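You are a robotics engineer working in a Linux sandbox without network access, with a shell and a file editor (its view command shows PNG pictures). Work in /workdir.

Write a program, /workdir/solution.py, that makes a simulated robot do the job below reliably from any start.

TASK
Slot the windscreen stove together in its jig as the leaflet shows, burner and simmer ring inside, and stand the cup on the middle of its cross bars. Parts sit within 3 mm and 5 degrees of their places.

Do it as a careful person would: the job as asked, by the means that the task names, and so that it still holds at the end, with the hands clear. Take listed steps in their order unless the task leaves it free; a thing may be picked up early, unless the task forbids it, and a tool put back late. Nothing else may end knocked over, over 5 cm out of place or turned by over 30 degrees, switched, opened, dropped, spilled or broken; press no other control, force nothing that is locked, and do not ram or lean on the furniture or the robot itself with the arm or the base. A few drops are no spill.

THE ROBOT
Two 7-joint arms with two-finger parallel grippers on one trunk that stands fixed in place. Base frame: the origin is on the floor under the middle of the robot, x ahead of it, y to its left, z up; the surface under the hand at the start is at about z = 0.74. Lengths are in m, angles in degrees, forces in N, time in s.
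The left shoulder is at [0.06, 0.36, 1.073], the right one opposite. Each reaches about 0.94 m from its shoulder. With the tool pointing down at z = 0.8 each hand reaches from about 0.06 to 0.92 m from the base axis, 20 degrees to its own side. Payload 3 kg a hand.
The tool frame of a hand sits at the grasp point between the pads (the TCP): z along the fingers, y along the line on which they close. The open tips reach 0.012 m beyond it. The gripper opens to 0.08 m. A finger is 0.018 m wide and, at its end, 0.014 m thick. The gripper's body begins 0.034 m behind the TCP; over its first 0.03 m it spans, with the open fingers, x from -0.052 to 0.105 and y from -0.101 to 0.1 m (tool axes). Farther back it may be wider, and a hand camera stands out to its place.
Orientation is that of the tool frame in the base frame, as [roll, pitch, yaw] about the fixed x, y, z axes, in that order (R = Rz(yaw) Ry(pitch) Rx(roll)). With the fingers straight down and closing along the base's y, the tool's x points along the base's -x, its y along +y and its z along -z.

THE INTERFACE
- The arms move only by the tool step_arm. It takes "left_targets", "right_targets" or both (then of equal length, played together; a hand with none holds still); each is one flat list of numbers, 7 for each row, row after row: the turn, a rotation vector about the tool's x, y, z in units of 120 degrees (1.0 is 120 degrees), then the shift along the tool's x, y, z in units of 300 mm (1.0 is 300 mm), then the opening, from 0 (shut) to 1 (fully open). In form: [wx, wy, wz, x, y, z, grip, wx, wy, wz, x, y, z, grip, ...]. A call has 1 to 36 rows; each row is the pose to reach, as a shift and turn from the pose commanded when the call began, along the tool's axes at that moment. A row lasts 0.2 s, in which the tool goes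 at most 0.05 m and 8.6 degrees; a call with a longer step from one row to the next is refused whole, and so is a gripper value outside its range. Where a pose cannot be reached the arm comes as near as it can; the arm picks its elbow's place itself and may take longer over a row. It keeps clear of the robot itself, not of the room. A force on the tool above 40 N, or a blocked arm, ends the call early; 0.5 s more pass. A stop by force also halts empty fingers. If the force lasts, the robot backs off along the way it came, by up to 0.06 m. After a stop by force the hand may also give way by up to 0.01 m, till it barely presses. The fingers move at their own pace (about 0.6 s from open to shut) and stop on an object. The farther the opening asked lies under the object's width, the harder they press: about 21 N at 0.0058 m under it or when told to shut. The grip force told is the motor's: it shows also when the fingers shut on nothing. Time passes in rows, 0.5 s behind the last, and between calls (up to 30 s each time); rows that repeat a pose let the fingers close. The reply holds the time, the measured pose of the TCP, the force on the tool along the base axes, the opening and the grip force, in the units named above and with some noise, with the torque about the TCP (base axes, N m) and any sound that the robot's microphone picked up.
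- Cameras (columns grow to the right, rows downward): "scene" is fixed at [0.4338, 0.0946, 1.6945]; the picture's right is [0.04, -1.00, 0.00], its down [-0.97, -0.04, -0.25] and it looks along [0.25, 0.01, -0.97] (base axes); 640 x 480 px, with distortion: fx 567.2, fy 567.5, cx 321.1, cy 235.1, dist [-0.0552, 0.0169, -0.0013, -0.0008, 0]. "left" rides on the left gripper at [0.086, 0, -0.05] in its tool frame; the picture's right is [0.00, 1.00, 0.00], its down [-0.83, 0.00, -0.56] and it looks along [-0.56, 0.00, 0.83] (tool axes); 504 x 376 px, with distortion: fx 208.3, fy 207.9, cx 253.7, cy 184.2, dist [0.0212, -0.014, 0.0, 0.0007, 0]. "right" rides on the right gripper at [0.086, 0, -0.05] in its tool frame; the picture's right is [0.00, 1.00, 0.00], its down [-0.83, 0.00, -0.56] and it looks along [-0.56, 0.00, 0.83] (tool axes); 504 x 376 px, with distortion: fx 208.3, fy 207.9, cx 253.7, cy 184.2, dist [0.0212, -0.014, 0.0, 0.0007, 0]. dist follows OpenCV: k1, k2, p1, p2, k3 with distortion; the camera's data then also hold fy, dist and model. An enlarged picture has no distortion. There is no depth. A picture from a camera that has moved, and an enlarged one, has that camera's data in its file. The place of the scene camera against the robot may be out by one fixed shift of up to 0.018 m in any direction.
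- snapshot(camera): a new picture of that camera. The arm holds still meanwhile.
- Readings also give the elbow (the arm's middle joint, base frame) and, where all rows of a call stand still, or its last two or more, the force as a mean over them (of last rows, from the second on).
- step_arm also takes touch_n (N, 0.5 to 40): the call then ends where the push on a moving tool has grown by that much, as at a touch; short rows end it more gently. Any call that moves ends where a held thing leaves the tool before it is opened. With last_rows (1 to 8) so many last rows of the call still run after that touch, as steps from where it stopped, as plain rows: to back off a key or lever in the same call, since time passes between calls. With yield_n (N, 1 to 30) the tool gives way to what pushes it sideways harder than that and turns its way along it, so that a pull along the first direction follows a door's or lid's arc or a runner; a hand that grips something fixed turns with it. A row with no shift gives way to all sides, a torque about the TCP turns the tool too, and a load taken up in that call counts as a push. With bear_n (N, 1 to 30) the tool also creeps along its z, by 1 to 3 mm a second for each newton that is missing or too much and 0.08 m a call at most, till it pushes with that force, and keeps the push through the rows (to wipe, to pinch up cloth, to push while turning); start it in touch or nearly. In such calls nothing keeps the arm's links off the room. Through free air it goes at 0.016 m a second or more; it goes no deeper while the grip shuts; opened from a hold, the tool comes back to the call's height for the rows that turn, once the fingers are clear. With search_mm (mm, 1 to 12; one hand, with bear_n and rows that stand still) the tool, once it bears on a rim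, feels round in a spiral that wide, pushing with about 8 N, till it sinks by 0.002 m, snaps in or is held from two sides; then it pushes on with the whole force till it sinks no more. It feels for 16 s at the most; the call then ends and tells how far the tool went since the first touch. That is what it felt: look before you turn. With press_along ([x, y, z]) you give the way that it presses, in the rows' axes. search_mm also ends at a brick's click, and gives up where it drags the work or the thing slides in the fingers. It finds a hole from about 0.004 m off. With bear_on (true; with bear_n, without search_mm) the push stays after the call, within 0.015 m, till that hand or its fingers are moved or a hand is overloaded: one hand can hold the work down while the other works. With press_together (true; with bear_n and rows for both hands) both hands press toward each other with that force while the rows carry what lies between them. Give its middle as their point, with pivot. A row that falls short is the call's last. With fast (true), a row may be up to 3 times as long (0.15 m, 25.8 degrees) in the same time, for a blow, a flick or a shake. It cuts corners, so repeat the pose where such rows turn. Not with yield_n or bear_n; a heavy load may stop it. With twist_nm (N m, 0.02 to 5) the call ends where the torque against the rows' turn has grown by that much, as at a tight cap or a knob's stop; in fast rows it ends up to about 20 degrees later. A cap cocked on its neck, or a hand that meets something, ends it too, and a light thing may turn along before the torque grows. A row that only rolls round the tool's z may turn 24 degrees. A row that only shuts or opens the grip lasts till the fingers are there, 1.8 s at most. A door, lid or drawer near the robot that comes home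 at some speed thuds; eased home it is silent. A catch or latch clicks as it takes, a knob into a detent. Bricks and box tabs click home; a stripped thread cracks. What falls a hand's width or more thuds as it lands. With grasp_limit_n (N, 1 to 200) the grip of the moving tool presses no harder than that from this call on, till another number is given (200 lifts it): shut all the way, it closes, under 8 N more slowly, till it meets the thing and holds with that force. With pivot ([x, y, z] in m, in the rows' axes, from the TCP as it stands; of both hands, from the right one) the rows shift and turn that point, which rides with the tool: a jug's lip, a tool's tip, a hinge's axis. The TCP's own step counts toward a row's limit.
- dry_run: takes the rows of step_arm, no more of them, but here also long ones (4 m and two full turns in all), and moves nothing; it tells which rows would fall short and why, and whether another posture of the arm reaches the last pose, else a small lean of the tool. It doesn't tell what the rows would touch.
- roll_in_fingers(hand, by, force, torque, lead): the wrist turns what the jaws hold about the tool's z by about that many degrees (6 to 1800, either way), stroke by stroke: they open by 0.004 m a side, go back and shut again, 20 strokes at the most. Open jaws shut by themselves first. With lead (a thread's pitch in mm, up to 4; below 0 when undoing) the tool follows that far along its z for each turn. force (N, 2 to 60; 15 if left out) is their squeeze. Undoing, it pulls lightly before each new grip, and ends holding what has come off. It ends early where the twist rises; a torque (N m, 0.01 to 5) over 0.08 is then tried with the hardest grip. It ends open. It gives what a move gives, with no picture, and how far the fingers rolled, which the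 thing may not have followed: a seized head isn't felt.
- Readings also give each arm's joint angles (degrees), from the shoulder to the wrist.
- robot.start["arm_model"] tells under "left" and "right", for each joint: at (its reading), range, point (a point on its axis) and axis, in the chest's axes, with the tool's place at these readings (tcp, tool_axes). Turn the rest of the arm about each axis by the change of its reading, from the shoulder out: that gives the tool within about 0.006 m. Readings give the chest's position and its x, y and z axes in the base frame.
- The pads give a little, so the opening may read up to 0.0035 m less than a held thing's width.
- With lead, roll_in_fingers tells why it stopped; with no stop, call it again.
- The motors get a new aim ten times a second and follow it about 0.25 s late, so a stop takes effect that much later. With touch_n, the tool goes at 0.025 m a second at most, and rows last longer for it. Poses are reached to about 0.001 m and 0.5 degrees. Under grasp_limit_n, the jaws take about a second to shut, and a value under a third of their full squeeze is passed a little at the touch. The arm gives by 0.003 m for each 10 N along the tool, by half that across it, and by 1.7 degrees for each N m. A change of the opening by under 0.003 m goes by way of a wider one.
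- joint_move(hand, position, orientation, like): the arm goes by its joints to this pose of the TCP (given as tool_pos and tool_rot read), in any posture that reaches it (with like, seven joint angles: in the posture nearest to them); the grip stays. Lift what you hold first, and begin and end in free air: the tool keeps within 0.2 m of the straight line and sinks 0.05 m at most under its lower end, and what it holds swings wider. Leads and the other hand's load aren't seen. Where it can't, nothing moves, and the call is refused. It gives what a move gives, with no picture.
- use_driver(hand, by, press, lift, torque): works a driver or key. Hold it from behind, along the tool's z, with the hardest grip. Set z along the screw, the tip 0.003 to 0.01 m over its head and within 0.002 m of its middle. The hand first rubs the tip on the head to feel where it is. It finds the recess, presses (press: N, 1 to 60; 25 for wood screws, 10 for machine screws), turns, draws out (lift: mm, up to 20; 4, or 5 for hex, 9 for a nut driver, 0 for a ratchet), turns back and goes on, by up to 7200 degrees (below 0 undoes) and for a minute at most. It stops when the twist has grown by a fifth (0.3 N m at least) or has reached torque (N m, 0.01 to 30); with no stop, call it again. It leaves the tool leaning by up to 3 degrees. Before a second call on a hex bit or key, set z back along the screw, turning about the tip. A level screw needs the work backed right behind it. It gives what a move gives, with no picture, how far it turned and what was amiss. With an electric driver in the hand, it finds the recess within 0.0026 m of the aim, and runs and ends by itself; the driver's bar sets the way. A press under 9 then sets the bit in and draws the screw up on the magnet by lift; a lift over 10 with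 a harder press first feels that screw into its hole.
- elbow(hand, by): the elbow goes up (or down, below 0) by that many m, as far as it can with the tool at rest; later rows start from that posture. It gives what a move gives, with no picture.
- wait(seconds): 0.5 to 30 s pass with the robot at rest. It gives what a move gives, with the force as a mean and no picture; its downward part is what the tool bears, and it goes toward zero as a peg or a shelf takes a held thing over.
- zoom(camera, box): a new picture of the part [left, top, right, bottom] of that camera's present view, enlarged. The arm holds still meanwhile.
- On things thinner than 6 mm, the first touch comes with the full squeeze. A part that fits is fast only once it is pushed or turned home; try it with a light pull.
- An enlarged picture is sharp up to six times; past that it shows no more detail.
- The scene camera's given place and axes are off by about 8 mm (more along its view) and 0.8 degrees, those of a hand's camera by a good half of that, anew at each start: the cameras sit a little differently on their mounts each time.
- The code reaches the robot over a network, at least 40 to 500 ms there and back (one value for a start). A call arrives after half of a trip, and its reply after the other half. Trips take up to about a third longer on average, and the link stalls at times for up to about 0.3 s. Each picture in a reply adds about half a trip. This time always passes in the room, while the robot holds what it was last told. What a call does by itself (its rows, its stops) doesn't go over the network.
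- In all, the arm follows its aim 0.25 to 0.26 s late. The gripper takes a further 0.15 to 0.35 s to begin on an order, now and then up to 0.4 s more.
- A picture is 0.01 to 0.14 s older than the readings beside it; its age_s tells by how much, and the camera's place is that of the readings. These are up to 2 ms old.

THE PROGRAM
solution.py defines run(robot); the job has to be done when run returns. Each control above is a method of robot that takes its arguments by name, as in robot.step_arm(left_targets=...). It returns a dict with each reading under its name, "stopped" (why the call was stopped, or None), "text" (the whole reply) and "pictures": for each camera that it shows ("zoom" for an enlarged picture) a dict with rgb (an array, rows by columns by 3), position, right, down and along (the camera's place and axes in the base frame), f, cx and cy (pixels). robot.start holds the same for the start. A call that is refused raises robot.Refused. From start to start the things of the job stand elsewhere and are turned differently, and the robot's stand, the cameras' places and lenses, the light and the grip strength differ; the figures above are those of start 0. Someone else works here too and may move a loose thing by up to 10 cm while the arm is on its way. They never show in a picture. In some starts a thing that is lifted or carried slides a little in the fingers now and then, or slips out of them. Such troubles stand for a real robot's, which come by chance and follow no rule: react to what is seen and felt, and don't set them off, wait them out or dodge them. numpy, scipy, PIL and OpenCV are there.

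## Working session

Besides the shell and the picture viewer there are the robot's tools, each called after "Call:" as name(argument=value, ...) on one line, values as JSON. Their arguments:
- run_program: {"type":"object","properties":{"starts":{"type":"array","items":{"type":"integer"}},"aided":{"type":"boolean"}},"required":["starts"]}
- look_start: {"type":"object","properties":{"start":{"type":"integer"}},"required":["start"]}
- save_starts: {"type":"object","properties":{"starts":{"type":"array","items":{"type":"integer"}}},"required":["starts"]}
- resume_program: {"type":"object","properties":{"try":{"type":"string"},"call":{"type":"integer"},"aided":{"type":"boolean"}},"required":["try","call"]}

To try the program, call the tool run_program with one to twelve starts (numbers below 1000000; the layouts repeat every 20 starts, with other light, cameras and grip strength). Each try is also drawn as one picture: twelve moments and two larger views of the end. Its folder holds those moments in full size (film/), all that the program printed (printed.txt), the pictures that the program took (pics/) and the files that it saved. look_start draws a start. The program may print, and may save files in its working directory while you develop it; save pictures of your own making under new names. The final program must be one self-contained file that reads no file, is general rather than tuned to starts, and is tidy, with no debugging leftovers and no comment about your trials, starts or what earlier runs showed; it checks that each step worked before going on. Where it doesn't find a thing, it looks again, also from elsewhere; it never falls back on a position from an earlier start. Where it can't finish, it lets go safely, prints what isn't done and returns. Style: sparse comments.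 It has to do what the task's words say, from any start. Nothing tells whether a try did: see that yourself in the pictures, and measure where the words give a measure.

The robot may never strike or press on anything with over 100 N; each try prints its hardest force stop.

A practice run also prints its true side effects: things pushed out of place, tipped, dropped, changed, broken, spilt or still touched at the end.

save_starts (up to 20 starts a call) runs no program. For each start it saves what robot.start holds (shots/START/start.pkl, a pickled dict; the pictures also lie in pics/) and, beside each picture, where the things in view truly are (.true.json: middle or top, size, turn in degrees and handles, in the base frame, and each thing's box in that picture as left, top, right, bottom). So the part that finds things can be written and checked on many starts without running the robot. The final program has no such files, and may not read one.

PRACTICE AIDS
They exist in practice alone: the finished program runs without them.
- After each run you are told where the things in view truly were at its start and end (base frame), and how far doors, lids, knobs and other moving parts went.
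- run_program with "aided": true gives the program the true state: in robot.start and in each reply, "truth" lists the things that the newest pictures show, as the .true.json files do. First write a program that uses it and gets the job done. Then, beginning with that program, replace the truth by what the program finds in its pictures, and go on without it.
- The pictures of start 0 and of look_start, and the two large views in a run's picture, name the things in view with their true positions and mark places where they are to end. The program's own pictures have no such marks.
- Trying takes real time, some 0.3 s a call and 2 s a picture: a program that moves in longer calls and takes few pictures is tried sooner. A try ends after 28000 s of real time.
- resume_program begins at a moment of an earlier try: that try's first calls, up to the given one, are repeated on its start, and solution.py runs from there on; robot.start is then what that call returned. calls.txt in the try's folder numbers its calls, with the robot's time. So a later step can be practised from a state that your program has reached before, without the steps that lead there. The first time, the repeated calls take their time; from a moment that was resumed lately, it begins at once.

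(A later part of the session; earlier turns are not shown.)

```bash
cd /workdir && cat src/e_plan.py src/g_hands.py
```

```text
# ---------------------------------------------------------------- grasps
# A hold lists the tool poses, in the part's frame, that are the same hold. A station rates a hold for an arm
# at one stage of the handling and tells which of these poses suits best. A grasp has one such pose for each station.

OPEN_TO_TAKE, OPEN_TO_LEAVE, APPROACH = 16 * MM, 10 * MM, 50 * MM
MEETING = np.array([0.47, 0, TRAVEL_Z + 0.05])
Hold = collections.namedtuple('Hold', 'cost span alike')
Grasp = collections.namedtuple('Grasp', 'cost arm span tools')


def crowding(T, width, things, leeway=0.0):
    """How tight the room is for the hand at T; infinite if it would touch something."""
    P = hand_skin(min(width, FULL_WIDTH))
    margin = np.interp(P[:, 2], [-0.034, -0.006], [3 * MM, 1 * MM]) - leeway
    P, cost = apply(T, P), 0.0
    for solids, pose in things:
        Q, hand, slack = apply(inv(pose), P), apply(inv(pose), T[:3, 3]), np.inf
        for solid in solids:
            if solid.distance(hand) < 0.19 and solid.distance(Q[::16]).min() < 0.04:
                slack = min(slack, np.min(solid.distance(Q) - margin))
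        if slack < 0:
            return np.inf
        cost += np.exp(-slack / (4 * MM))
    return cost


def gap(P, things, but=()):
    """The least distance from any of the points to any of the things."""
    return min(solid.distance(apply(inv(pose), P)).min() for solids, pose in things for solid in solids if solid not in but)


def pinch(part, x, z, pitch, cost):
    """The hold across a part's thickness or diameter with the fingertips at (x, z)."""
    T = tool((x, 0, z), 0, pitch) @ shift(z=-TIP)
    return Hold(cost, part.width, [S @ T for S in part.turns])


def top_holds(part):
    """Holds from above, with which a part can be built in."""
    plate = isinstance(part, Plate)
    offsets = [(x, abs(x) / 25 + (x == 0) * 9 * part.crossed) for x in (0, 16, -16, 29, -29)] if plate else [(0, 0)]
    pitches = [0] + [p * sign for p in (8, 15, 21, 26, 31) + (() if plate else (37, 44, 52)) for sign in (1, -1)]
    return [pinch(part, x * MM, part.height - part.depth * share, pitch, cost + (pitch / 22) ** 2 + 6 * (1 - share))
            for (x, cost), pitch, share in itertools.product(offsets, pitches, (1, 0.8, 0.62, 0.45))]


def side_holds(part):
    """Holds from below and from the sides, for a part that has fallen over."""
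    holds = [Hold(cost, span, [part.flip @ T for T in alike]) for cost, span, alike in top_holds(part)]
    for pitch, sign in itertools.product(range(45, 136, 15), (1, -1)):
        if isinstance(part, Round):
            holds.append(pinch(part, sign * 8 * MM, part.height / 2, sign * pitch, 1))
        else:
            holds += [pinch(part, -sign * 33 * MM, z, sign * pitch, 1.5) for z in np.linspace(0, part.height, 5)[1:4]]
    return holds


def edge_holds(part):
    """Holds on both long edges of a plate as it lies."""
    if isinstance(part, Round) or abs(part.pose[2, 1]) < 0.4:
        return []
    holds, length, normal = [], part.pose[:3, 0], part.pose[:3, 1] * np.sign(part.pose[2, 1])
    level = unit(Z - (Z @ length) * length)
    slope = between(level, normal)
    for follow, x, pitch, deep, sign in itertools.product((0, 0.5, 1) if slope > 4 else (0,), (0, 18, -18, 30, -30, 41, -41),
                                                          (0, 10, -10, 20, -20, 30, -30), (5, 1.5, -1.2), (1, -1)):
        up, skew = unit(level * (1 - follow) + normal * follow), np.radians(slope * (1 - follow))
        if skew < 0.45:
            tip = apply(part.pose, part.middle + X * x * MM) - up * (part.height / 2 * np.sin(skew) + deep * MM)
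            T = frame(np.array([length * sign, np.cross(length * sign, up), -up]).T, tip) @ turn(Y, pitch)
            T = frame(p=up * 9 * MM * abs(np.sin(np.radians(pitch)))) @ T @ shift(z=-TIP)
            cost = 1 + abs(abs(x) - 30) / 25 + (pitch / 14) ** 2 + (5 - deep) / 6 + 3 * skew
            holds.append(Hold(cost, part.height * np.cos(skew), [inv(part.pose) @ T]))
    return holds


def presses(part):
    """Shut fingers set on a part as it lies."""
    spots = [apply(part.pose, part.middle + X * x * MM) + Z * MM for x in (0, 25, -25, 42, -42)]
    if isinstance(part, Round):
        spots = [np.r_[part.centre[:2] - (back, 0), apply(part.pose, part.points)[:, 2].max()] for back in (0, 0.013)]
    return [Hold(np.linalg.norm(spot - spots[0]) / 0.03 + (pitch / 22) ** 2, 0,
                 [inv(part.pose) @ tool(spot + Z * 6 * MM, heading, pitch) @ shift(z=-TIP)])
            for spot, pitch, heading in itertools.product(spots, (0, 14, -14, 27, -27, 38, -38), range(0, 360, 15))]


def at_rest(pose, things, room, part=None, leeway=0.0):
    """The station at which a part lies at a pose, with the fingers that much wider than the hold."""
    around = things + ([(part.solids, pose)] if part else [])

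    def rate(arm, hold):
        best, width = (np.inf, None), hold.span + room
        tools = [(pose @ T, T) for T in hold.alike if (pose @ T)[2, 2] < -0.45]
        for strain, i in sorted((max(arm.strain(W), arm.strain(lifted(W))), i) for i, (W, _) in enumerate(tools)):
            if strain >= best[0] - 0.3:
                break
            W, T = tools[i]
            cost = crowding(W, width, around, leeway)
            if strain + cost < best[0]:
                cost = max(cost, crowding(W @ shift(z=-0.03), width, around, leeway),
                           crowding(W, hold.span, things, leeway), crowding(shift(z=0.03) @ W, width, things, leeway))
            best = (strain + cost, T) if strain + cost < best[0] else best
        return best
    return rate


def meetings(giver, mine, theirs):
    """Poses in mid-air, with their costs and the best first, at which two hands can both hold a part."""
    across, middle, found = unit(theirs[:3, 2] - mine[:3, 2]), (mine[:3, 3] + theirs[:3, 3]) / 2, []
    lined_up = swing(across, Y * giver.sign) @ shift(*-middle)
    for azimuth, roll in itertools.product((0, 25, -25), range(0, 360, 20)):
        pose = shift(*MEETING) @ turn(Z, azimuth) @ turn(Y, roll) @ lined_up
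        A, B = pose @ mine, pose @ theirs
        if max(A[2, 2], B[2, 2]) < 0.05:
            found.append((giver.strain(A) + giver.other.strain(B) + A[2, 2] + B[2, 2] + 2 + abs(azimuth) / 60, pose))
    return sorted((f for f in found if np.isfinite(f[0])), key=lambda f: f[0])


def in_hand(part, grip, span):
    """The station at which the other hand, at `grip`, has the part."""
    giver = [(HAND_BODY + fingers(min(span + OPEN_TO_TAKE, FULL_WIDTH)), grip @ shift(z=-back)) for back in (0, 0.03)]

    def rate(arm, hold):
        width, free = hold.span + OPEN_TO_TAKE, []
        for T in hold.alike:
            if between(T[:3, 2], grip[:3, 2]) > 60 and np.isfinite(crowding(T, width, [(part.solids, np.eye(4))])):
                cost = crowding(T, width, giver, -3 * MM)
                if np.isfinite(cost):
                    free.append((2 * max(cost, crowding(T @ shift(z=-0.03), width, giver, -3 * MM)), T))
        rated = [(cost + meeting, T) for cost, T in sorted(free, key=lambda f: f[0])[:4]
                 for meeting, _ in meetings(arm.other, grip, T)[:1]]
        return min(rated, key=lambda r: r[0], default=(np.inf, None))
    return rate


def plan(holds, arms, *stations):
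    """The grasps that work at all stations, best first."""
    tie = itertools.count()
    queue = sorted((hold.cost, next(tie), arm, hold, []) for hold in holds for arm in arms)
    while queue:
        cost, _, arm, hold, tools = heapq.heappop(queue)
        if len(tools) == len(stations):
            yield Grasp(cost, arm, hold.span, tools)
            continue
        extra, T = stations[len(tools)](arm, hold)
        if np.isfinite(extra):
            heapq.heappush(queue, (cost + extra, next(tie), arm, hold, tools + [T]))


def passing(giver, part, grip, span, put, again=True):
    """The other hand's grasp of a held part: one that suits the station `put`, or one from which to pass it back."""
    station = in_hand(part, grip, span)
    grasp = next(plan(top_holds(part), [giver.other], put, station), None)
    if grasp is None and again:
        for spare in itertools.islice(plan(side_holds(part), [giver.other], station), 8):
            back = passing(giver.other, part, spare.tools[-1], spare.span, put, False)
            if back:
                return spare._replace(cost=spare.cost + back.cost)
    return grasp


def levelled(part, T, steep=0.6):
    """A part at T, turned about its middle by the least that lets it rest on a level."""
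    axis = T[:3, 1 if isinstance(part, Plate) else 2]
    rest = Z * np.copysign(1, axis[2]) if abs(axis[2]) >= steep else unit(axis * [1, 1, 0])
    return turned_about(apply(T, part.middle), swing(axis, rest)) @ T


def squeezed(part, held, span):
    """A part's pose in the tool's frame once the fingers have lined it up."""
    for axis in (2,) if isinstance(part, Round) else (0,) if span > 0.01 else (0, 2):
        held = swing(held[:3, axis], unit(held[:3, axis] * [1, 0, 1])) @ held
    return shift(y=-apply(held, part.middle)[1]) @ held


# ---------------------------------------------------------------- handling

class Hands(Bench):
    """The ways to take, carry, pass on and set down a part."""

    def first_in_reach(self, grasps, *poses, back=0.0):
        """The first grasp for which the arm says that it reaches the part at these poses, coming from that far back."""
        for grasp in itertools.islice(grasps, 14):
            tools = [pose @ T for pose, T in zip(poses, grasp.tools)]
            way = [W for T in tools for W in (lifted(T), T, lifted(T))]
            if grasp.arm.reaches(lifted(tools[0] @ shift(z=-back)), tools[0] @ shift(z=-back), *way[1:]):
                return grasp
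        return None

    def approach(self, arm, target):
        """Travels to a pose; below the tops of the parts the hand goes by touch."""
        lowest = apply(target, hand_skin(arm.opening))[:, 2].min()
        clear = lifted(target, target[2, 3] + BOARD_Z + 0.07 - lowest)
        arm.travel(clear)
        if clear is not target:
            arm.feel(target, 5 * MM)

    def confirm(self, arm, part):
        """Makes sure from close by that a part is where it was found."""
        view = arm.look(part.centre, part.reach + 0.02)
        if Fit([view], part.solids, part.pose, (1, 1, 1, 1.5, 1, 0.5), others=self.screens(part)).score < 0.4:
            raise Trouble(f'the {part.name} is no longer where it was')

    def grip(self, arm, part, pose, span):
        """Shuts the fingers on a part that is at a pose."""
        held = squeezed(part, inv(arm.pose) @ pose, span)
        arm.set_opening(0)
        arm.load, arm.held, arm.span = part, held, span
        if not arm.holding:
            arm.load = None
            raise Trouble(f'the fingers missed the {part.name}')

    def pick(self, part, grasp):
        arm, target = grasp.arm, part.pose @ grasp.tools[0]
        arm.opening = min(grasp.span + OPEN_TO_TAKE, FULL_WIDTH)
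        part.misses += 1
        self.approach(arm, target @ shift(z=-APPROACH))
        self.confirm(arm, part)
        if grasp.span == part.width:
            arm.feel(target)
            arm.settle(target, np.zeros((1, 3)), 1.2 * MM)
        else:
            # The edges of a lying plate are caught with the fingertips on whatever it lies on.
            arm.feel(target @ shift(z=-6 * MM))
            arm.feel(target @ shift(z=5 * MM), 0.7 * MM, force=3, slack=8 * MM)
        self.grip(arm, part, part.pose, grasp.span)
        part.pose = None
        arm.feel(shift(z=0.016) @ arm.aim, force=15)
        part.misses = 0

    def carry(self, arm, target):
        """Takes the load across, just high enough to clear everything should it slide to the fingertips."""
        load, hand = apply(arm.held, arm.load.points), hand_skin(arm.span)
        hangs = max(max(arm.load.depth - (load @ T[2, :3]).min(), -(hand @ T[2, :3]).min()) for T in (arm.aim, target))
        far = np.linalg.norm((target - arm.aim)[:2, 3]) > 0.04 or apart(target, arm.aim)[1] > 20
        arm.travel(target, max(target[2, 3], far * (BOARD_Z + 0.076 + hangs)), step=0.035)

    def watch(self, arm, point):
        """Sets the other arm where its camera sees a place from the side."""
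        watcher, sides = arm.other, collections.deque([(52, 0.43), (72, 0.46), (35, 0.5), (90, 0.48)])
        sides.rotate(-(self.setbacks // 2 % 2))
        stands = [viewpoint(point + Z * 0.07, heading * arm.sign, 32, distance) for heading, distance in sides]
        if not any(np.allclose(watcher.goal, stand, atol=2e-3) for stand in stands):
            within = (S for S in stands if np.isfinite(watcher.strain(S)) and watcher.reaches(S, alone=True))
            watcher.travel(next(within, watcher.home), alone=True)

    def both_views(self, part, T, around=0.01):
        """The part from both hands; while the floor plate lies open, the views are lined up on it."""
        views = [arm.look(apply(T, part.middle), part.reach + around) for arm in self.arms]
        if not any(p.placed and isinstance(p, Plate) for p in self.kit):
            others = self.parts(part) + [(part.solids, T)]
            for view in views:
                fit = Fit([view], FLOOR, self.board, (0.4, 0.4, 0.4, 0.1, 0.1, 0.1), view.T, others)
                if fit.score > 0.65 and fit.count > 80:
                    view.T = self.board @ inv(fit.T) @ view.T
        return views

    def measure(self, arm):
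        """Finds how the load sits in the fingers. Tells whether that is much as was thought."""
        part, before, others = arm.load, arm.held, self.screens()

        def fit(held, spread):
            sigma = (spread, 0.5, spread, 0.7 if arm.span == part.width else 3, 1.5 * spread, 0.5)
            return Fit(views, part.solids, arm.pose @ held, sigma, arm.pose, others)

        if not arm.holding:
            raise Trouble(f'the {part.name} has slipped out of the fingers')
        views = self.both_views(part, arm.pose @ before)
        best = fit(before, 2)
        if best.score < part.sure:
            views, n = self.both_views(part, shift(z=-0.012) @ arm.pose @ before, 0.03), 40000
            moves = self.chance.normal(size=(n, 6)) * [8, 0.5, 8, 2, 35, 1] * MM_DEG * self.chance.choice([0.2, 1], (n, 1))
            pool = arm.pose @ twist(moves) @ before @ shift(*part.middle)
            pool[:, 2, 3] -= self.chance.uniform(0, part.depth, n)
            slid = [min((inv(arm.pose) @ T @ S for S in part.turns), key=lambda held: apart(held, before)[1])
                    for T in search(part, pool, views, others)]
            best = max((fit(squeezed(part, held, arm.span), 2.5) for held in [before] + slid), key=lambda f: f.merit)
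        if best.score < self.SEEN:
            raise Trouble(f'the {part.name} is not seen in the fingers')
        arm.held = inv(arm.pose) @ best.T
        return np.all(np.less(part.change(before, arm.held), (5 * MM, 6)))

    def hand_over(self, giver, goal):
        """Passes the load to the other hand in mid-air."""
        part, taker = giver.load, giver.other
        put = at_rest(goal, self.obstacles(), OPEN_TO_LEAVE, part)
        for _ in range(3):
            grasp = passing(giver, part, inv(giver.held), giver.span, put)
            taker.go_home()
            for _, pose in meetings(giver, inv(giver.held), grasp.tools[-1])[:10] if grasp else ():
                way = [pose @ grasp.tools[-1] @ shift(z=-back) for back in (0.17, 0.1, 0)]
                if giver.reaches(lifted(giver.aim), pose @ inv(giver.held), alone=True):
                    self.carry(giver, pose @ inv(giver.held))
                    if taker.reaches(*way, alone=True):
                        break
            else:
                raise Trouble(f'the {part.name} cannot be passed to the other hand')
            taker.opening = min(grasp.span + OPEN_TO_TAKE + 6 * MM, FULL_WIDTH)
            taker.move(*way[:2], alone=True)
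            if self.measure(giver):
                break
            taker.move(way[0], alone=True)
        else:
            raise Trouble(f'the {part.name} keeps sliding in the fingers')
        pose = giver.pose @ giver.held
        target = pose @ grasp.tools[-1]
        taker.move(target @ shift(z=-APPROACH), step=0.02, alone=True)
        taker.feel(target, force=5)
        taker.settle(target, np.array([X, -X]) * 0.02, 0.8 * MM)
        self.grip(taker, part, pose, grasp.span)
        giver.load = None
        giver.withdraw()
        return taker

    def suits(self, arm, goal):
        """The turn of the goal at which the arm can set its load down as it holds it, if there is one."""
        put = at_rest(goal, self.obstacles(), OPEN_TO_LEAVE, leeway=2 * MM)
        holds = [Hold(0, arm.span, [S @ inv(arm.held)]) for S in arm.load.turns]
        grasp = self.first_in_reach(plan(holds, [arm], put), goal)
        return grasp and goal @ grasp.tools[0] @ arm.held

    def lower(self, arm, place, entry, sinks):
        """Lowers the load by touch, from over `entry` into its place. Tells how far it stays above that."""
        sinks /= MM
        heights = np.r_[np.arange(sinks + 3, max(sinks - 5, 4), -1.2), np.arange(sinks - 5, 4, -3.5), np.arange(3, -3, -0.8)]
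        arm.play([frame(p=entry * np.clip(h / max(sinks, 1), 0, 1) + Z * h * MM) @ place @ inv(arm.held) for h in heights],
                 touch_n=6)
        if not arm.holding:
            raise Trouble(f'the {arm.load.name} has slipped out of the fingers')
        return (arm.pose @ arm.held)[2, 3] - place[2, 3]

    def let_go(self, arm, room=OPEN_TO_LEAVE):
        part, arm.load = arm.load, None
        part.pose = arm.pose @ arm.held
        part.whereabouts = part.centre
        arm.set_opening(arm.span + room)
        arm.move(shift(z=0.04) @ arm.aim, step=0.012)
        arm.opening = FULL_WIDTH
        arm.move(lifted(arm.aim))

    def put(self, arm, goal, site, entry=np.zeros(3), sinks=0.0):
        """Sets the load down at its goal while the other hand watches the site. Tells which arm did it."""
        part, place = arm.load, None
        nudges = [np.zeros(3)] * 2 + list(circle(4) * 1.2 * MM)

        def over(height):
            return frame(p=entry + nudges[0] + Z * (sinks + height)) @ place @ inv(arm.held)

        for _ in range(12):
            if place is None:
                place = self.suits(arm, goal)
                if place is None:
                    arm = self.hand_over(arm, goal)
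                    continue
                self.carry(arm, over(max(part.depth + 6 * MM, 0.026)))
            self.watch(arm, site)
            if not self.measure(arm):
                place = None
                continue
            arm.move(over(5 * MM), step=0.01)
            arm.settle(over(5 * MM), apply(arm.held, part.feet), 0.7 * MM)
            above = self.lower(arm, place, entry + nudges[0], sinks)
            if abs(above) < 2.2 * MM:
                arm.settle(shift(z=above + 0.2 * MM) @ place @ inv(arm.held), apply(arm.held, part.feet), 0.9 * MM)
                self.let_go(arm)
                return arm
            arm.move(shift(z=over(0.015)[2, 3] - arm.pose[2, 3]) @ arm.pose, step=8 * MM)
            if len(nudges) == 1:
                break
            nudges.pop(0)
        raise Trouble(f'the {part.name} does not go in')

    def free_spots(self, *without):
        """Level places on the board, the farthest from the parts first."""
        others = np.concatenate([apply(p.pose, p.points[::8]) for p in self.kit if p.pose is not None and p not in without])
        spots = [self.board @ shift(x, y) for x in (-0.095, -0.06) for y in np.arange(-0.21, 0.22, 0.035) if abs(y) > 0.13]
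        return sorted(spots, key=lambda T: -np.linalg.norm(others - T[:3, 3], axis=1).min())

    def lay_down(self, arm):
        """Sets the load down by touch on a free part of the board."""
        for spot in self.free_spots():
            T = tool(spot[:3, 3] + Z * 0.19, bearing(spot[:3, 3] - arm.shoulder))
            above = levelled(arm.load, T @ arm.held) @ inv(arm.held)
            below = shift(z=BOARD_Z - 2 * MM - above[2, 3]) @ above
            if np.isfinite(arm.strain(below)) and arm.reaches(lifted(arm.aim), above, below):
                arm.travel(above, step=0.03)
                arm.play(arm.path([below], 3 * MM), touch_n=4)
                return self.let_go(arm, 0.03)
        raise Trouble(f'there is no place to set the {arm.load.name} down')

    def clearings(self, part):
        """Level poses to which a part can be drawn in a straight line, the best first."""
        things, found = self.obstacles(part), []
        lying = levelled(part, part.pose, 0 if isinstance(part, Plate) else 0.6)
        P = apply(part.pose, part.points[::2]) + Z * MM
        touching = min(gap(P, things), 0) - 0.8 * MM
        for way in circle(24):
            for distance in np.arange(0.004, 0.15, 0.004):
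                if gap(P + way * distance, things) < touching:
                    break
                T = shift(*way * distance) @ lying
                on_board = np.all(np.abs(apply(inv(self.board) @ T, part.middle))[:2] < BOARD.hi[:2] - 0.012)
                T[2, 3] += self.board[2, 3] - BOARD_THICK * (not on_board) - apply(T, part.points)[:, 2].min()
                if distance > 0.015:
                    centre = apply(T, part.middle)
                    strain = min(arm.strain(tool(centre, bearing(centre - arm.shoulder))) for arm in self.arms)
                    room = gap(apply(T, part.points[::6]), things, [TABLE] + [BOARD] * int(on_board))
                    # With no room at the end, a long way at least changes how it lies.
                    cost = distance / 0.05 + 7 * np.exp(-room / 0.022) if room > 3 * MM else 10 + abs(distance - 0.06) / 0.05
                    found.append((cost + min(strain, 4), T))
        return [T for _, T in sorted(found, key=lambda f: f[0])]

    def drag(self, part):
        """Draws a part that cannot be grasped as it lies to a clear place, under the shut fingers."""
        things = self.obstacles(part)
        for T in self.clearings(part)[:40:4]:
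            way = apply(T, part.middle) - part.centre
            poses = [shift(*way * share) @ part.pose for share in np.linspace(0, 1, 2 + int(np.linalg.norm(way) / 0.03))]
            grasp = self.first_in_reach(plan(presses(part), self.arms, *(at_rest(P, things, 0) for P in poses)),
                                        poses[0], poses[-1])
            if grasp:
                break
        else:
            raise Trouble(f'there is no way to take the {part.name}')
        arm, start = grasp.arm, part.pose @ grasp.tools[0]
        arm.opening = 0
        self.approach(arm, shift(z=0.03) @ start)
        self.confirm(arm, part)
        arm.play(arm.path([shift(z=-0.016) @ start], 1.5 * MM), touch_n=2.5)
        rows = arm.path([shift(*way[:2]) @ arm.aim], max(3 * MM, np.linalg.norm(way) / 34))
        # A harder press could draw the loose board along.
        arm.play(rows, bear_n=3, press_along=[float(x) for x in -arm.aim[2, :3]])
        arm.aim = arm.pose
        part.pose, part.whereabouts, part.misses = T, apply(T, part.middle), 0
        arm.move(lifted(arm.aim), step=0.03)
        arm.opening = FULL_WIDTH
```

```bash
cd /workdir && cat src/c_vision.py src/d_arms.py
```

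```text
# ---------------------------------------------------------------- vision

# Hue from and to, saturation from and to, least value.
COLOURS = {'blue': (205, 255, 0.45, 1, 0.05), 'brass': (34, 56, 0.58, 1, 0.08), 'orange': (13, 31, 0.62, 1, 0.12),
           'wood': (22, 46, 0.2, 0.58, 0.12)}


class View:
    """A picture whose camera, with axes right, down and along, stands at T."""

    def __init__(self, picture, T=None):
        axes = np.array([picture['right'], picture['down'], picture['along']]).T
        self.T = frame(Rot.from_matrix(axes).as_matrix(), picture['position']) if T is None else T
        self.rgb, self.dist = picture['rgb'], picture.get('dist')
        self.f = np.array([picture['f'], picture.get('fy', picture['f'])])
        self.c = np.array([picture['cx'], picture['cy']])
        self.size, self.hands = np.array(self.rgb.shape[1::-1]), []
        self.image = cv2.GaussianBlur(np.sqrt(self.rgb.astype(np.float32) + 4), (0, 0), 0.7)
        self.hsv = cv2.cvtColor(np.maximum(self.image ** 2 - 4, 0) / 255, cv2.COLOR_RGB2HSV)

    @property
    def eye(self):
        return self.T[:3, 3]

    def bend(self, xy):
        if self.dist is None:
            return xy
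        k1, k2, p1, p2, k3 = self.dist
        x, y = xy[..., 0], xy[..., 1]
        r2 = np.minimum(x * x + y * y, 3)
        g = 1 + r2 * (k1 + r2 * (k2 + r2 * k3))
        return np.stack([x * g + 2 * p1 * x * y + p2 * (r2 + 2 * x * x),
                         y * g + 2 * p2 * x * y + p1 * (r2 + 2 * y * y)], -1)

    def project(self, P):
        C = apply(inv(self.T), P)
        return self.bend(C[..., :2] / np.maximum(C[..., 2:], 1e-4)) * self.f + self.c

    def on_plane(self, uv, z):
        """Where the rays through pixels meet the level z."""
        xy = seen = (np.asarray(uv, float) - self.c) / self.f
        for _ in range(4):
            xy = xy + seen - self.bend(xy)
        ray = xy @ self.T[:3, :2].T + self.T[:3, 2]
        return self.eye + ray * (z - self.eye[2]) / np.minimum(ray[..., 2:], -1e-3)

    def within(self, uv, margin=3):
        return np.all((uv > margin) & (uv < self.size - 1 - margin), -1)

    def sees(self, P, things=()):
        ok = self.within(self.project(P)) & ((P - self.eye) @ self.T[:3, 2] > 0.02)
        ok[ok] = unhidden(P[ok], self.eye, [*things, *self.hands])
        return ok

    def mask(self, colour):
        h0, h1, s0, s1, v0 = COLOURS[colour]
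        h, s, v = np.moveaxis(self.hsv, 2, 0)
        return ((h >= h0) & (h <= h1) & (s >= s0) & (s <= s1) & (v >= v0)).astype(np.uint8)

    def blobs(self, colour):
        """Middle and area in pixels of each patch of a colour."""
        _, _, stats, middles = cv2.connectedComponentsWithStats(self.mask(colour))
        return [(m, s[4]) for m, s in zip(middles[1:], stats[1:]) if s[4] >= 8]

    def profiles(self, uv, normal, reach):
        """Edge strength across each point, every half pixel from -reach to reach."""
        across = uv[:, None] + normal[:, None] * np.arange(-reach - 1, reach + 1.1, 0.5)[:, None]
        side = normal[:, None, ::-1] * [1, -1]
        a, b, c = (sample(self.image, across + side * k) for k in (-2, 0, 2))
        mean = (a + b + c) / 3
        strength = np.linalg.norm(mean[:, 4:] - mean[:, :-4], axis=2)
        return np.maximum(strength - 0.4 * np.linalg.norm(a - c, axis=2)[:, 2:-2], 0)


def sample(image, uv):
    uv = np.clip(uv, -10, 2000).astype(np.float32)
    return cv2.remap(image, uv[..., 0], uv[..., 1], cv2.INTER_LINEAR, borderMode=cv2.BORDER_REPLICATE)


class Fit:
    """The pose that best lays a model's edges on those in the views.

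    It is sought near `start`, by shifts and turns in the frame `about` of spread `sigma`
    (mm and degrees). `others` are (solids, pose) pairs that may hide the model.
    `score` is the share of the visible edges that were found; `merit` also counts how many they are.
    """
    FULL, FAINT = 0.9, 0.2

    def __init__(self, views, solids, start, sigma, about=None, others=()):
        self.views, self.solids, self.others = views, solids, list(others)
        self.about = start if about is None else about
        self.rest = inv(self.about) @ start
        self.sigma = np.array(sigma) * MM_DEG
        self.x, self.information, self.score, self.merit = np.zeros(6), np.eye(6), 0.0, -np.inf
        for width in (1.0, 0.25):
            if not self.choose_points():
                return
            self.anneal(width)
        if self.choose_points():
            for reach in (3, 2, 1.5, 1.5):
                self.refine(reach)

    @property
    def T(self):
        return self.pose(self.x)

    @property
    def covariance(self):
        return np.linalg.inv(self.information) * np.outer(self.sigma, self.sigma)

    def pose(self, x):
        return self.about @ twist(x * self.sigma) @ self.rest

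    def choose_points(self):
        T, self.points = self.T, []
        for view in self.views:
            eye = apply(inv(T), view.eye)
            P, D, N, W = edges_of(self.solids, eye)
            ok = W > 0
            ok[ok] = view.sees(apply(T, (P + N * 0.2 * MM)[ok]), [(self.solids, T)] + self.others)
            # Edges seen end-on crowd their points into a few pixels.
            W = W * np.minimum(1, 1.5 * np.linalg.norm(np.cross(D, unit(P - eye)), axis=1))
            if ok.any():
                self.points.append((view, P[ok], D[ok], W[ok]))
        self.count = sum(len(p[1]) for p in self.points)
        return self.count >= 20

    def linearise(self):
        T = self.T
        moved = [self.pose(self.x + e * 1e-3) for e in np.eye(6)]
        for view, P, D, W in self.points:
            uv = view.project(apply(T, P))
            normal = unit(view.project(apply(T, P + D * 1e-4)) - uv)[:, ::-1] * [1, -1]
            J = np.stack([np.sum((view.project(apply(M, P)) - uv) * normal, 1) * 1e3 for M in moved], 1)
            yield view, uv, normal, J, W * view.within(uv)

    def anneal(self, width):
        """A population search over the whole spread, on edge profiles that get ever sharper."""
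        terms = list(self.linearise())
        J, W = (np.concatenate([term[i] for term in terms]) for i in (3, 4))
        typical = np.sqrt(np.mean(np.sum(J * J, 1))) * width
        reach = int(np.clip(3.5 * typical, 6, 110))
        G = np.concatenate([view.profiles(uv, normal, reach) for view, uv, normal, _, _ in terms])
        G = np.minimum(G / self.FULL, 1)
        G -= 0.7 * cv2.blur(G, (41, 1))
        rng = np.random.default_rng(0)
        some = rng.permutation(len(J))[:500]
        J, G = J[some].astype(np.float32), (G[some] * W[some, None]).astype(np.float32)
        rows, metric = np.arange(len(J)) * G.shape[1], J.T @ J / len(J)
        pool = np.r_[np.zeros((1, 6)), rng.normal(size=(2500, 6)) * width * rng.choice([0.3, 1, 1.4], (2500, 1))]
        for blur in np.geomspace(max(typical / 5, 1.0), 0.5, 9):
            soft = cv2.GaussianBlur(G, (0, 0), 2 * blur, sigmaY=0.01)
            soft[:, [0, -1]] = 0
            index = np.clip((pool.astype(np.float32) @ J.T + reach) * 2 + 0.5, 0, G.shape[1] - 1).astype(np.int32)
            value = soft.ravel()[index + rows].sum(1) * np.exp(-0.006 * np.sum((pool + self.x) ** 2, 1))
            best = pool[np.argsort(-value)[:40]]
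            step = np.linalg.cholesky(np.linalg.inv(metric / (0.7 * blur) ** 2 + np.eye(6) / (0.5 * width) ** 2))
            jumps = rng.normal(size=(1200, 6)) @ step.T * rng.choice([0.4, 1, 2], (1200, 1))
            pool = np.r_[best, np.zeros((1, 6)), np.repeat(best, 30, 0) + jumps]
        self.x = self.x + best[0]

    def refine(self, reach):
        H, g, found, total = np.eye(6), -self.x, 0.0, 1e-9
        offsets = np.arange(-4, 4.1, 0.5)
        for view, uv, normal, J, W in self.linearise():
            G = view.profiles(uv, normal, 4)
            peaks = G[:, 1:-1] * (G[:, 1:-1] >= G[:, :-2]) * (G[:, 1:-1] > G[:, 2:])
            i = 1 + np.argmax(np.minimum(peaks, self.FULL) * np.exp(-(offsets[1:-1] / reach) ** 2), 1)
            k = np.arange(len(i))
            a, b, c, strength = G[k, i - 1], G[k, i], G[k, i + 1], peaks[k, i - 1]
            d = offsets[i] + 0.5 * np.clip(0.5 * (a - c) / np.minimum(a - 2 * b + c, -1e-6), -0.5, 0.5)
            w = 0.4 * W * np.minimum(strength / self.FULL, 1) * (strength > self.FAINT) / (1 + (3 * d / reach) ** 2)
            H, g = H + J.T @ (J * w[:, None]), g + J.T @ (w * d)
            found += np.sum(W * (np.abs(d) < 1.3) * (strength > self.FAINT))
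            total += W.sum()
        self.x = self.x + np.linalg.solve(H, g)
        self.information, self.score, self.merit = H, found / total, found - 0.55 * total


def loose_edges(view, things, backdrop):
    """The sharp edges of a view that are not those of known things or of the backdrop, as doubled directions."""
    gx, gy = (cv2.Sobel(view.image, -1, *order) / 4 for order in ((1, 0), (0, 1)))
    power = np.sum(gx * gx + gy * gy, 2)
    field = np.dstack([np.sum(gy * gy - gx * gx, 2), np.sum(-2 * gx * gy, 2)])
    sharp = np.sqrt(power) - 0.8 * cv2.GaussianBlur(np.sqrt(power), (0, 0), 3)
    grid = np.stack(np.meshgrid(*(np.arange(2, n, 4) for n in view.size)), -1)
    hidden = ~unhidden(view.on_plane(grid, BOARD_Z - BOARD_THICK).reshape(-1, 3), view.eye, [*backdrop, *view.hands])
    known = cv2.resize(hidden.reshape(grid.shape[:2]).astype(np.uint8), power.shape[::-1])
    for solids, T in things:
        P, D, N, _ = edges_of(solids, apply(inv(T), view.eye))
        ok = view.sees(apply(T, P + N * 0.2 * MM) + Z * 0.6 * MM, things)
        ends = view.project(apply(T, np.stack([P - D * 2.2 * MM, P + D * 2.2 * MM], 1)[ok]))
        cv2.polylines(known, list(np.round(ends).astype(np.int32)), False, 1, 5)
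    return field * (np.clip((sharp - 0.1) / 0.3, 0, 1) * (1 - known) / (power + 1e-6))[..., None]


def likeness(part, pool, view, field, blur):
    """How well the part's sketch, with its middle at each pose of the pool, lies on the edges."""
    spread = blur * view.f[0] / np.linalg.norm(pool[0, :3, 3] - view.eye)
    soft = cv2.GaussianBlur(field, (0, 0), spread) * max(1, 0.8 * spread)
    sketch = np.insert(part.sketch.reshape(-1, 3), 3, 1, axis=1).T.astype(np.float32)
    lens = np.array([[view.f[0], 0, view.c[0]], [0, view.f[1], view.c[1]], [0, 0, 1]]) @ inv(view.T)[:3]
    values = []
    for some in np.array_split(pool, 1 + len(pool) // 5000):
        P = ((lens @ some).astype(np.float32).reshape(-1, 4) @ sketch).reshape(len(some), 3, *part.sketch.shape[:2])
        uv = P[:, :2] / np.maximum(P[:, 2:], 0.01)
        d = np.roll(uv, -1, 3) - uv
        (u, v), (du, dv) = (a.reshape(len(some), 2, -1).swapaxes(0, 1) for a in (uv + d / 2, d))
        seen = cv2.remap(soft, u, v, cv2.INTER_LINEAR)
        along = (seen[..., 0] * (du * du - dv * dv) + seen[..., 1] * 2 * du * dv) / (du * du + dv * dv + 1)
        eye = unit(np.einsum('nij,ni->nj', some[:, :3, :3], view.eye - some[:, :3, 3]))
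        if isinstance(part, Round):
            shown = (eye[:, :2] @ sketch[:2] > 0) | (eye[:, 2:] * sketch[2] > 0)
        else:
            # Seen edge-on, a plate would fit any one line.
            shown = np.interp(np.abs(eye[:, 1:2]), [0, 0.3], [0.3, 1])
        values.append(np.mean(np.clip(along, -0.1, 0.8) * shown, 1))
    return np.concatenate(values)


def search(part, pool, views, things, backdrop=()):
    """The few poses of a part that best explain the loose edges, bred from a pool of poses of its middle."""
    fields = [loose_edges(view, things, backdrop) for view in views]
    rng, brood = np.random.default_rng(0), max(len(pool) // 5, 8000)
    for blur, keep in zip(np.geomspace(7, 1.2, 9) * MM, np.geomspace(brood / 20, 4, 9).astype(int)):
        value = sum(likeness(part, pool, view, field, blur) for view, field in zip(views, fields))
        pool = pool[np.argsort(-value)[:keep * 200]]
        # Only the best of those that are much alike goes on.
        axis = pool[:, :3, 0 if isinstance(part, Plate) else 2]
        kind = np.c_[pool[:, :3, 3] / 0.012, 2 * axis[:, [0, 1, 0]] * axis[:, [0, 1, 1]], 3 * pool[:, 2, 2] ** 2]
        best = pool[np.sort(np.unique(np.round(kind), axis=0, return_index=True)[1])[:keep]]
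        steps = rng.normal(size=(brood, 6)) * blur * np.r_[1, 1, 1, 1 / (part.reach * np.array([0.5, 1, 1]))]
        pool = np.r_[best, best[np.arange(brood) % len(best)] @ twist(steps * rng.choice([0.35, 0.7, 1.2], (brood, 1)))]
    return [T @ shift(*-part.middle) for T in best]


def scatter(part, centre, radius):
    """Many poses in which a part's middle might lie within the radius of a place."""
    rng, n = np.random.default_rng(0), int(2e4 + 1e7 * radius ** 2)
    roll = np.choose(rng.choice(3, n, p=(0.2, 0.45, 0.35) if isinstance(part, Plate) else (0.6, 0.25, 0.15)),
                     [rng.normal(0, 10, n), rng.normal(90, 10, n), rng.uniform(0, 180, n)])
    angles = np.c_[roll, rng.normal(size=n) * rng.choice([4, 12, 35], n), rng.uniform(0, 360, n)]
    pool = twist(np.c_[np.zeros((n, 3)), Rot.from_euler('xyz', angles, degrees=True).as_rotvec()])
    lowest = (pool[:, 2, :3] @ part.sketch.reshape(-1, 3).T).min(1)
    level = np.choose(rng.choice(3, n, p=(0.5, 0.35, 0.15)), [rng.choice([-12, 0], n), *rng.uniform(0, [15, 80], (n, 2)).T])
    pool[:, :3, 3] = centre + unit(rng.normal(size=(n, 3)) * [1, 1, 0]) * radius * rng.uniform(size=(n, 1)) ** 0.65
    pool[:, 2, 3] = BOARD_Z + level * MM - lowest
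    return pool


def match_board(views):
    """The board's rough pose from its wood and the grey floor plate in it, and how well it matches."""
    cell = 4 * MM
    xs, ys = np.arange(0.1, 1.2, cell), np.arange(-0.8, 0.8, cell)
    grid = np.stack(np.meshgrid(xs, ys, [BOARD_Z], indexing='ij'), -1)[:, :, 0]
    wood, count = np.zeros(grid.shape[:2]), np.zeros(grid.shape[:2])
    for view in views:
        uv = view.project(grid)
        seen = view.within(uv)
        wood += seen * (2 * sample(view.mask('wood').astype(np.float32), uv) - 0.7)
        count += seen
    wood = (wood / np.maximum(count, 1)).astype(np.float32)
    span = np.arange(-85, 86) * cell
    best = (-np.inf, None)
    for yaw in sorted(range(-45, 46, 3), key=abs):
        x, y = np.moveaxis(np.stack(np.meshgrid(span, span, indexing='ij'), -1) @ turn(Z, yaw)[:2, :2], 2, 0)
        on = (abs(x) < 0.14) & (abs(y) < 0.26)
        around = (abs(x) < 0.17) & (abs(y) < 0.29) & ~on
        plate = np.maximum(abs(x), abs(y)) < 0.06
        template = on * ~((x > 0) & (abs(y) > 0.1)) - 1.5 * around - 4.0 * plate
        score = cv2.filter2D(wood, -1, template.astype(np.float32), borderType=cv2.BORDER_CONSTANT)
        i, j = np.unravel_index(score.argmax(), score.shape)
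        if score[i, j] > best[0]:
            best = (score[i, j], shift(xs[i], ys[j], BOARD_Z) @ turn(Z, yaw))
    return best[1], best[0] / 9000


def painted(part, T, view, others=()):
    """Pixels at which a round part at T shows its colour, and the area that each stands for."""
    P = apply(T, part.paint)
    facing = np.sum((part.paint_normals @ T[:3, :3].T) * unit(view.eye - P), 1)
    ok = facing > 0.1
    ok[ok] = view.sees(P[ok], [(part.solids, T), *others])
    return view.project(P[ok]), facing[ok] * np.hypot(*part.paint[ok, :2].T)


def shows(part, T, views, others=()):
    """Whether the views have the face of a plate at T, or some of the colour that a round part should show there."""
    if isinstance(part, Plate):
        return any(abs(unit(view.eye - T[:3, 3]) @ T[:3, 1]) > 0.25 for view in views)
    found = total = 0.0
    for view in views:
        uv, area = painted(part, T, view, others)
        if len(uv) > 8:
            found += sample(view.mask(part.colour).astype(np.float32), uv[None])[0] @ area
            total += area.sum()
    return found >= 0.12 * total


# ---------------------------------------------------------------- arms

DOWN = frame(np.diag([-1.0, 1, -1]))
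TIP, FULL_WIDTH = 12 * MM, 80 * MM
TRAVEL_Z = BOARD_Z + 0.175
HAND_BODY = [Box(-19, 19, -102, 102, -112, -34), Box(-52, -30, -18, 18, -82, -45), Box(73, 111, -16, 16, -84, -49),
             Box(19, 80, -8, 8, -99, -68), Box(-46, 46, -46, 46, -170, -110)]


def fingers(width):
    w = width / MM / 2
    return [box for s in (-1, 1) for box in (Box(-9, 9, s * w, s * (w + 14), -6, 12),
                                             Box(-11, 11, s * (w + 4), s * (w + 26), -34, -6))]


@functools.lru_cache(64)
def hand_skin(width):
    return np.concatenate([box.skin(4 * MM) for box in fingers(width)] + [box.skin(7 * MM) for box in HAND_BODY])


def tool(p, heading, pitch=0.0):
    """The tool at p, its camera looking toward `heading`, its fingers leaning that way by `pitch`."""
    return shift(*p) @ turn(Z, heading) @ turn(Y, -pitch) @ DOWN


def viewpoint(point, heading, elevation, distance=0.25):
    """A tool pose at travel height or above from which the camera sees the point past the open fingers."""
    camera, sight = np.array([0.086, 0, -0.05]), turn(Y, -40)[:3, 2]
    T = tool(point, heading, 50 - elevation)
    lowest = (point[2] - TRAVEL_Z - T[2, :3] @ camera) / (T[2, :3] @ sight)
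    return T @ shift(*-(camera + sight * max(distance, lowest)))


def lifted(T, z=TRAVEL_Z):
    return shift(z=z - T[2, 3]) @ T if T[2, 3] < z else T


class Link:
    """The robot with its latest readings."""

    def __init__(self, robot):
        self.robot, self.readings = robot, dict(robot.start)

    def call(self, name, **arguments):
        try:
            reply = getattr(self.robot, name)(**arguments)
        except self.robot.Refused as refusal:
            raise Trouble(f'{name} was refused: {refusal}')
        if name != 'dry_run':
            self.readings.update(reply)
        return reply


class Arm:
    """One arm. `aim` is the best guess of the pose last commanded, from which rows count.

    `load` is the part that it holds, `held` that part's pose in the tool's frame and `span` its width in the fingers.
    """

    def __init__(self, link, side):
        self.link, self.side, self.sign = link, side, 1 if side == 'left' else -1
        start = link.robot.start
        chest = frame(np.array(start['chest axes']).T, start['chest position'])
        self.shoulder = apply(chest, start['arm_model'][side]['point'][1])
        self.aim, self.goal, self.opening = self.pose, self.pose, FULL_WIDTH
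        self.lens = View(start['pictures'][side])
        self.mount = inv(self.pose) @ self.lens.T
        self.home = tool(self.shoulder * [1, 1, 0] + [0.3, 0.08 * self.sign, TRAVEL_Z + 0.13], -20 * self.sign)
        self.other = self.load = self.held = self.span = None

    def reading(self, name):
        return np.array(self.link.readings[f'{self.side}_{name}'])

    @property
    def pose(self):
        return frame(Rot.from_euler('xyz', self.reading('tool_rot'), degrees=True).as_matrix(), self.reading('tool_pos'))

    @property
    def width(self):
        return float(self.reading('width'))

    @property
    def holding(self):
        return self.load is not None and max(0.4 * MM, 0.8 * self.span - 2 * MM) < self.width < self.span + 3 * MM

    def coordinates(self, T):
        """Position, lean and heading, the last one unwrapped about the middle of the wrist's range."""
        lean = swing(-Z, T[:3, 2])
        middle = bearing(T[:3, 3] - self.shoulder) - 45 * self.sign
        off = (bearing(-(inv(lean) @ T)[:3, 0]) - middle + 180) % 360 - 180
        return np.r_[T[:3, 3], untwist(lean)[3:5], middle + off], off

    def strain(self, T):
        """How awkward a pose is for this arm; infinite if it is out of reach."""
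        z, out = T[:3, 2], unit((T[:3, 3] - self.shoulder) * [1, 1, 0])
        wrist = T[:3, 3] - 0.207 * z - 0.088 * unit(out - (out @ z) * z)
        stretch, off = np.linalg.norm(wrist - self.shoulder), abs(self.coordinates(T)[1])
        if not 0.22 < stretch < 0.716 or off > 148:
            return np.inf
        return (max(stretch - 0.62, 0.32 - stretch, 0) / 0.07) ** 2 + (off / 130) ** 4

    def path(self, targets, step, angle=8.0):
        poses, last = [], self.aim
        for target in targets:
            a, b = self.coordinates(last)[0], self.coordinates(target)[0]
            turned = abs(b[5] - a[5]) + np.degrees(np.linalg.norm((b - a)[3:5]))
            rows = max(np.linalg.norm((b - a)[:3]) / step, turned / angle)
            if rows > 0.05 or target is targets[-1]:
                for c in np.linspace(a, b, int(rows) + 2)[1:]:
                    poses.append(twist(np.r_[c[:5], 0]) @ turn(Z, c[5]) @ DOWN)
                last = target
        return poses

    def rows(self, poses):
        scale = [np.radians(120)] * 3 + [0.3] * 3
        return {f'{self.side}_targets': [float(x) for T in poses for x in (
            *np.roll(untwist(inv(self.aim) @ T), 3) / scale, self.opening / FULL_WIDTH)]}

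    def make_room(self, targets):
        """Sends the other arm home if it is in the way."""
        there = self.other.pose[:2, 3]
        P = np.array([T[:2, 3] for T in [self.aim] + self.path(targets, 0.05, 360)])
        gaps = np.linalg.norm(P - there, axis=1)
        if np.min((P[:, 1] - there[1]) * self.sign) < 0.1 or gaps.min() < min(0.24, gaps[0] - 0.01):
            self.other.go_home()

    def reaches(self, *targets, alone=False):
        """Whether the arm can pass these poses, if need be once an empty arm has gone home."""
        if not alone:
            self.make_room(targets)
        verdict = self.link.call('dry_run', **self.rows(self.path(targets, 0.15, 30)[:36]))['text']
        hindered = self.other if 'other arm' in verdict else self
        if 'short' in verdict and not alone and hindered.load is None and hindered.goal is not hindered.home:
            hindered.go_home()
            return self.reaches(*targets, alone=True)
        return 'short' not in verdict

    def play(self, poses, **options):
        """Runs through the poses, a row each. Tells why it stopped early, if it did."""
        while poses:
            n = min(36, len(poses), *(i for i, T in enumerate(poses) if apart(self.aim, T)[1] > 165))
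            reply = self.link.call('step_arm', **self.rows(poses[:n]), **options)
            self.goal, poses = poses[n - 1], poses[n:]
            miss = untwist(inv(self.goal) @ self.pose)
            allowed = (3, 1.5) if 'out of reach' in reply['text'] else (12, 5)
            if reply['stopped'] or np.any(np.abs(miss) > np.repeat(allowed, 3) * MM_DEG):
                self.aim = self.goal = self.pose
                return reply['stopped'] or ('the other arm is in the way' if 'other arm' in reply['text'] else 'it fell short')
            self.aim = self.goal @ twist(0.5 * miss)
        return None

    def move(self, *targets, step=0.045, alone=False):
        poses = self.path(targets, step) + [targets[-1]]
        stopped = self.play(poses)
        if stopped and 'other arm' in stopped and not alone and self.other.load is None:
            self.other.go_home()
            done = np.argmin([np.dot(apart(self.aim, T), (1, 0.003)) for T in poses])
            stopped = self.play(self.path(poses[done:], step) + [targets[-1]])
        if stopped:
            raise Trouble(f'the {self.side} arm stopped: {stopped}')

    def feel(self, target, step=4 * MM, force=6, slack=2.5 * MM):
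        """Moves slowly. A touch may end the way by no more than `slack` too early."""
        stopped = self.play(self.path([target], step), touch_n=force)
        if stopped and apart(self.pose, target)[0] > slack:
            raise Trouble(f'the {self.side} hand met something: {stopped}')

    def settle(self, target, lever, within):
        """Aims again until the points of the tool in `lever` are that near where the target wants them."""
        for _ in range(4):
            if np.linalg.norm((apply(self.pose, lever) - apply(target, lever))[:, :2], axis=1).max() < within:
                break
            self.move(target, step=0.01)

    def travel(self, target, level=TRAVEL_Z, step=0.048, alone=False):
        """Up to a level, across and down."""
        if np.allclose(self.goal, target, atol=2e-3) and (self.load or abs(self.width - self.opening) < 0.01):
            return
        stops = [lifted(self.aim, level), lifted(target, level), target]
        if not alone:
            self.make_room(stops)
        self.move(*stops, step=step, alone=alone)

    def go_home(self):
        self.travel(self.home, alone=True)

    def set_opening(self, opening):
        self.opening = float(np.clip(opening, 0, FULL_WIDTH))
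        self.play([self.aim] * 2)

    def withdraw(self):
        """Lets go of anything, backs away along the fingers and goes home."""
        if apart(self.aim, self.home)[0] > 0.01:
            self.set_opening(self.width + 12 * MM)
            self.play(self.path([self.aim @ shift(z=-0.09)], 0.015))
            self.move(lifted(self.aim), alone=True)
        self.opening = FULL_WIDTH
        self.go_home()

    def view(self, picture):
        view = View(picture, self.pose @ self.mount)
        view.arm, view.tool = self, self.pose
        view.hands = [(HAND_BODY[:1] + fingers(self.width), self.pose),
                      (HAND_BODY + fingers(self.other.width), self.other.pose)]
        return view

    def snapshot(self):
        return self.view(self.link.call('snapshot', camera=self.side)['pictures'][self.side])

    def look(self, point, radius):
        """An enlarged picture of what lies within the radius of a point."""
        q = apply(inv(self.pose @ self.mount), point)
        depth, size = max(q[2], 0.02), self.lens.size
        half = size * np.clip(radius * np.linalg.norm(q) / depth ** 2 * self.lens.f[1] / size[1], 1 / 12, 0.49)
        middle = np.clip(q[:2] / depth * self.lens.f + self.lens.c, half, size - half)
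        box = [int(round(x)) for x in (*(middle - half), *(middle + half))]
        return self.view(self.link.call('zoom', camera=self.side, box=box)['pictures']['zoom'])
```

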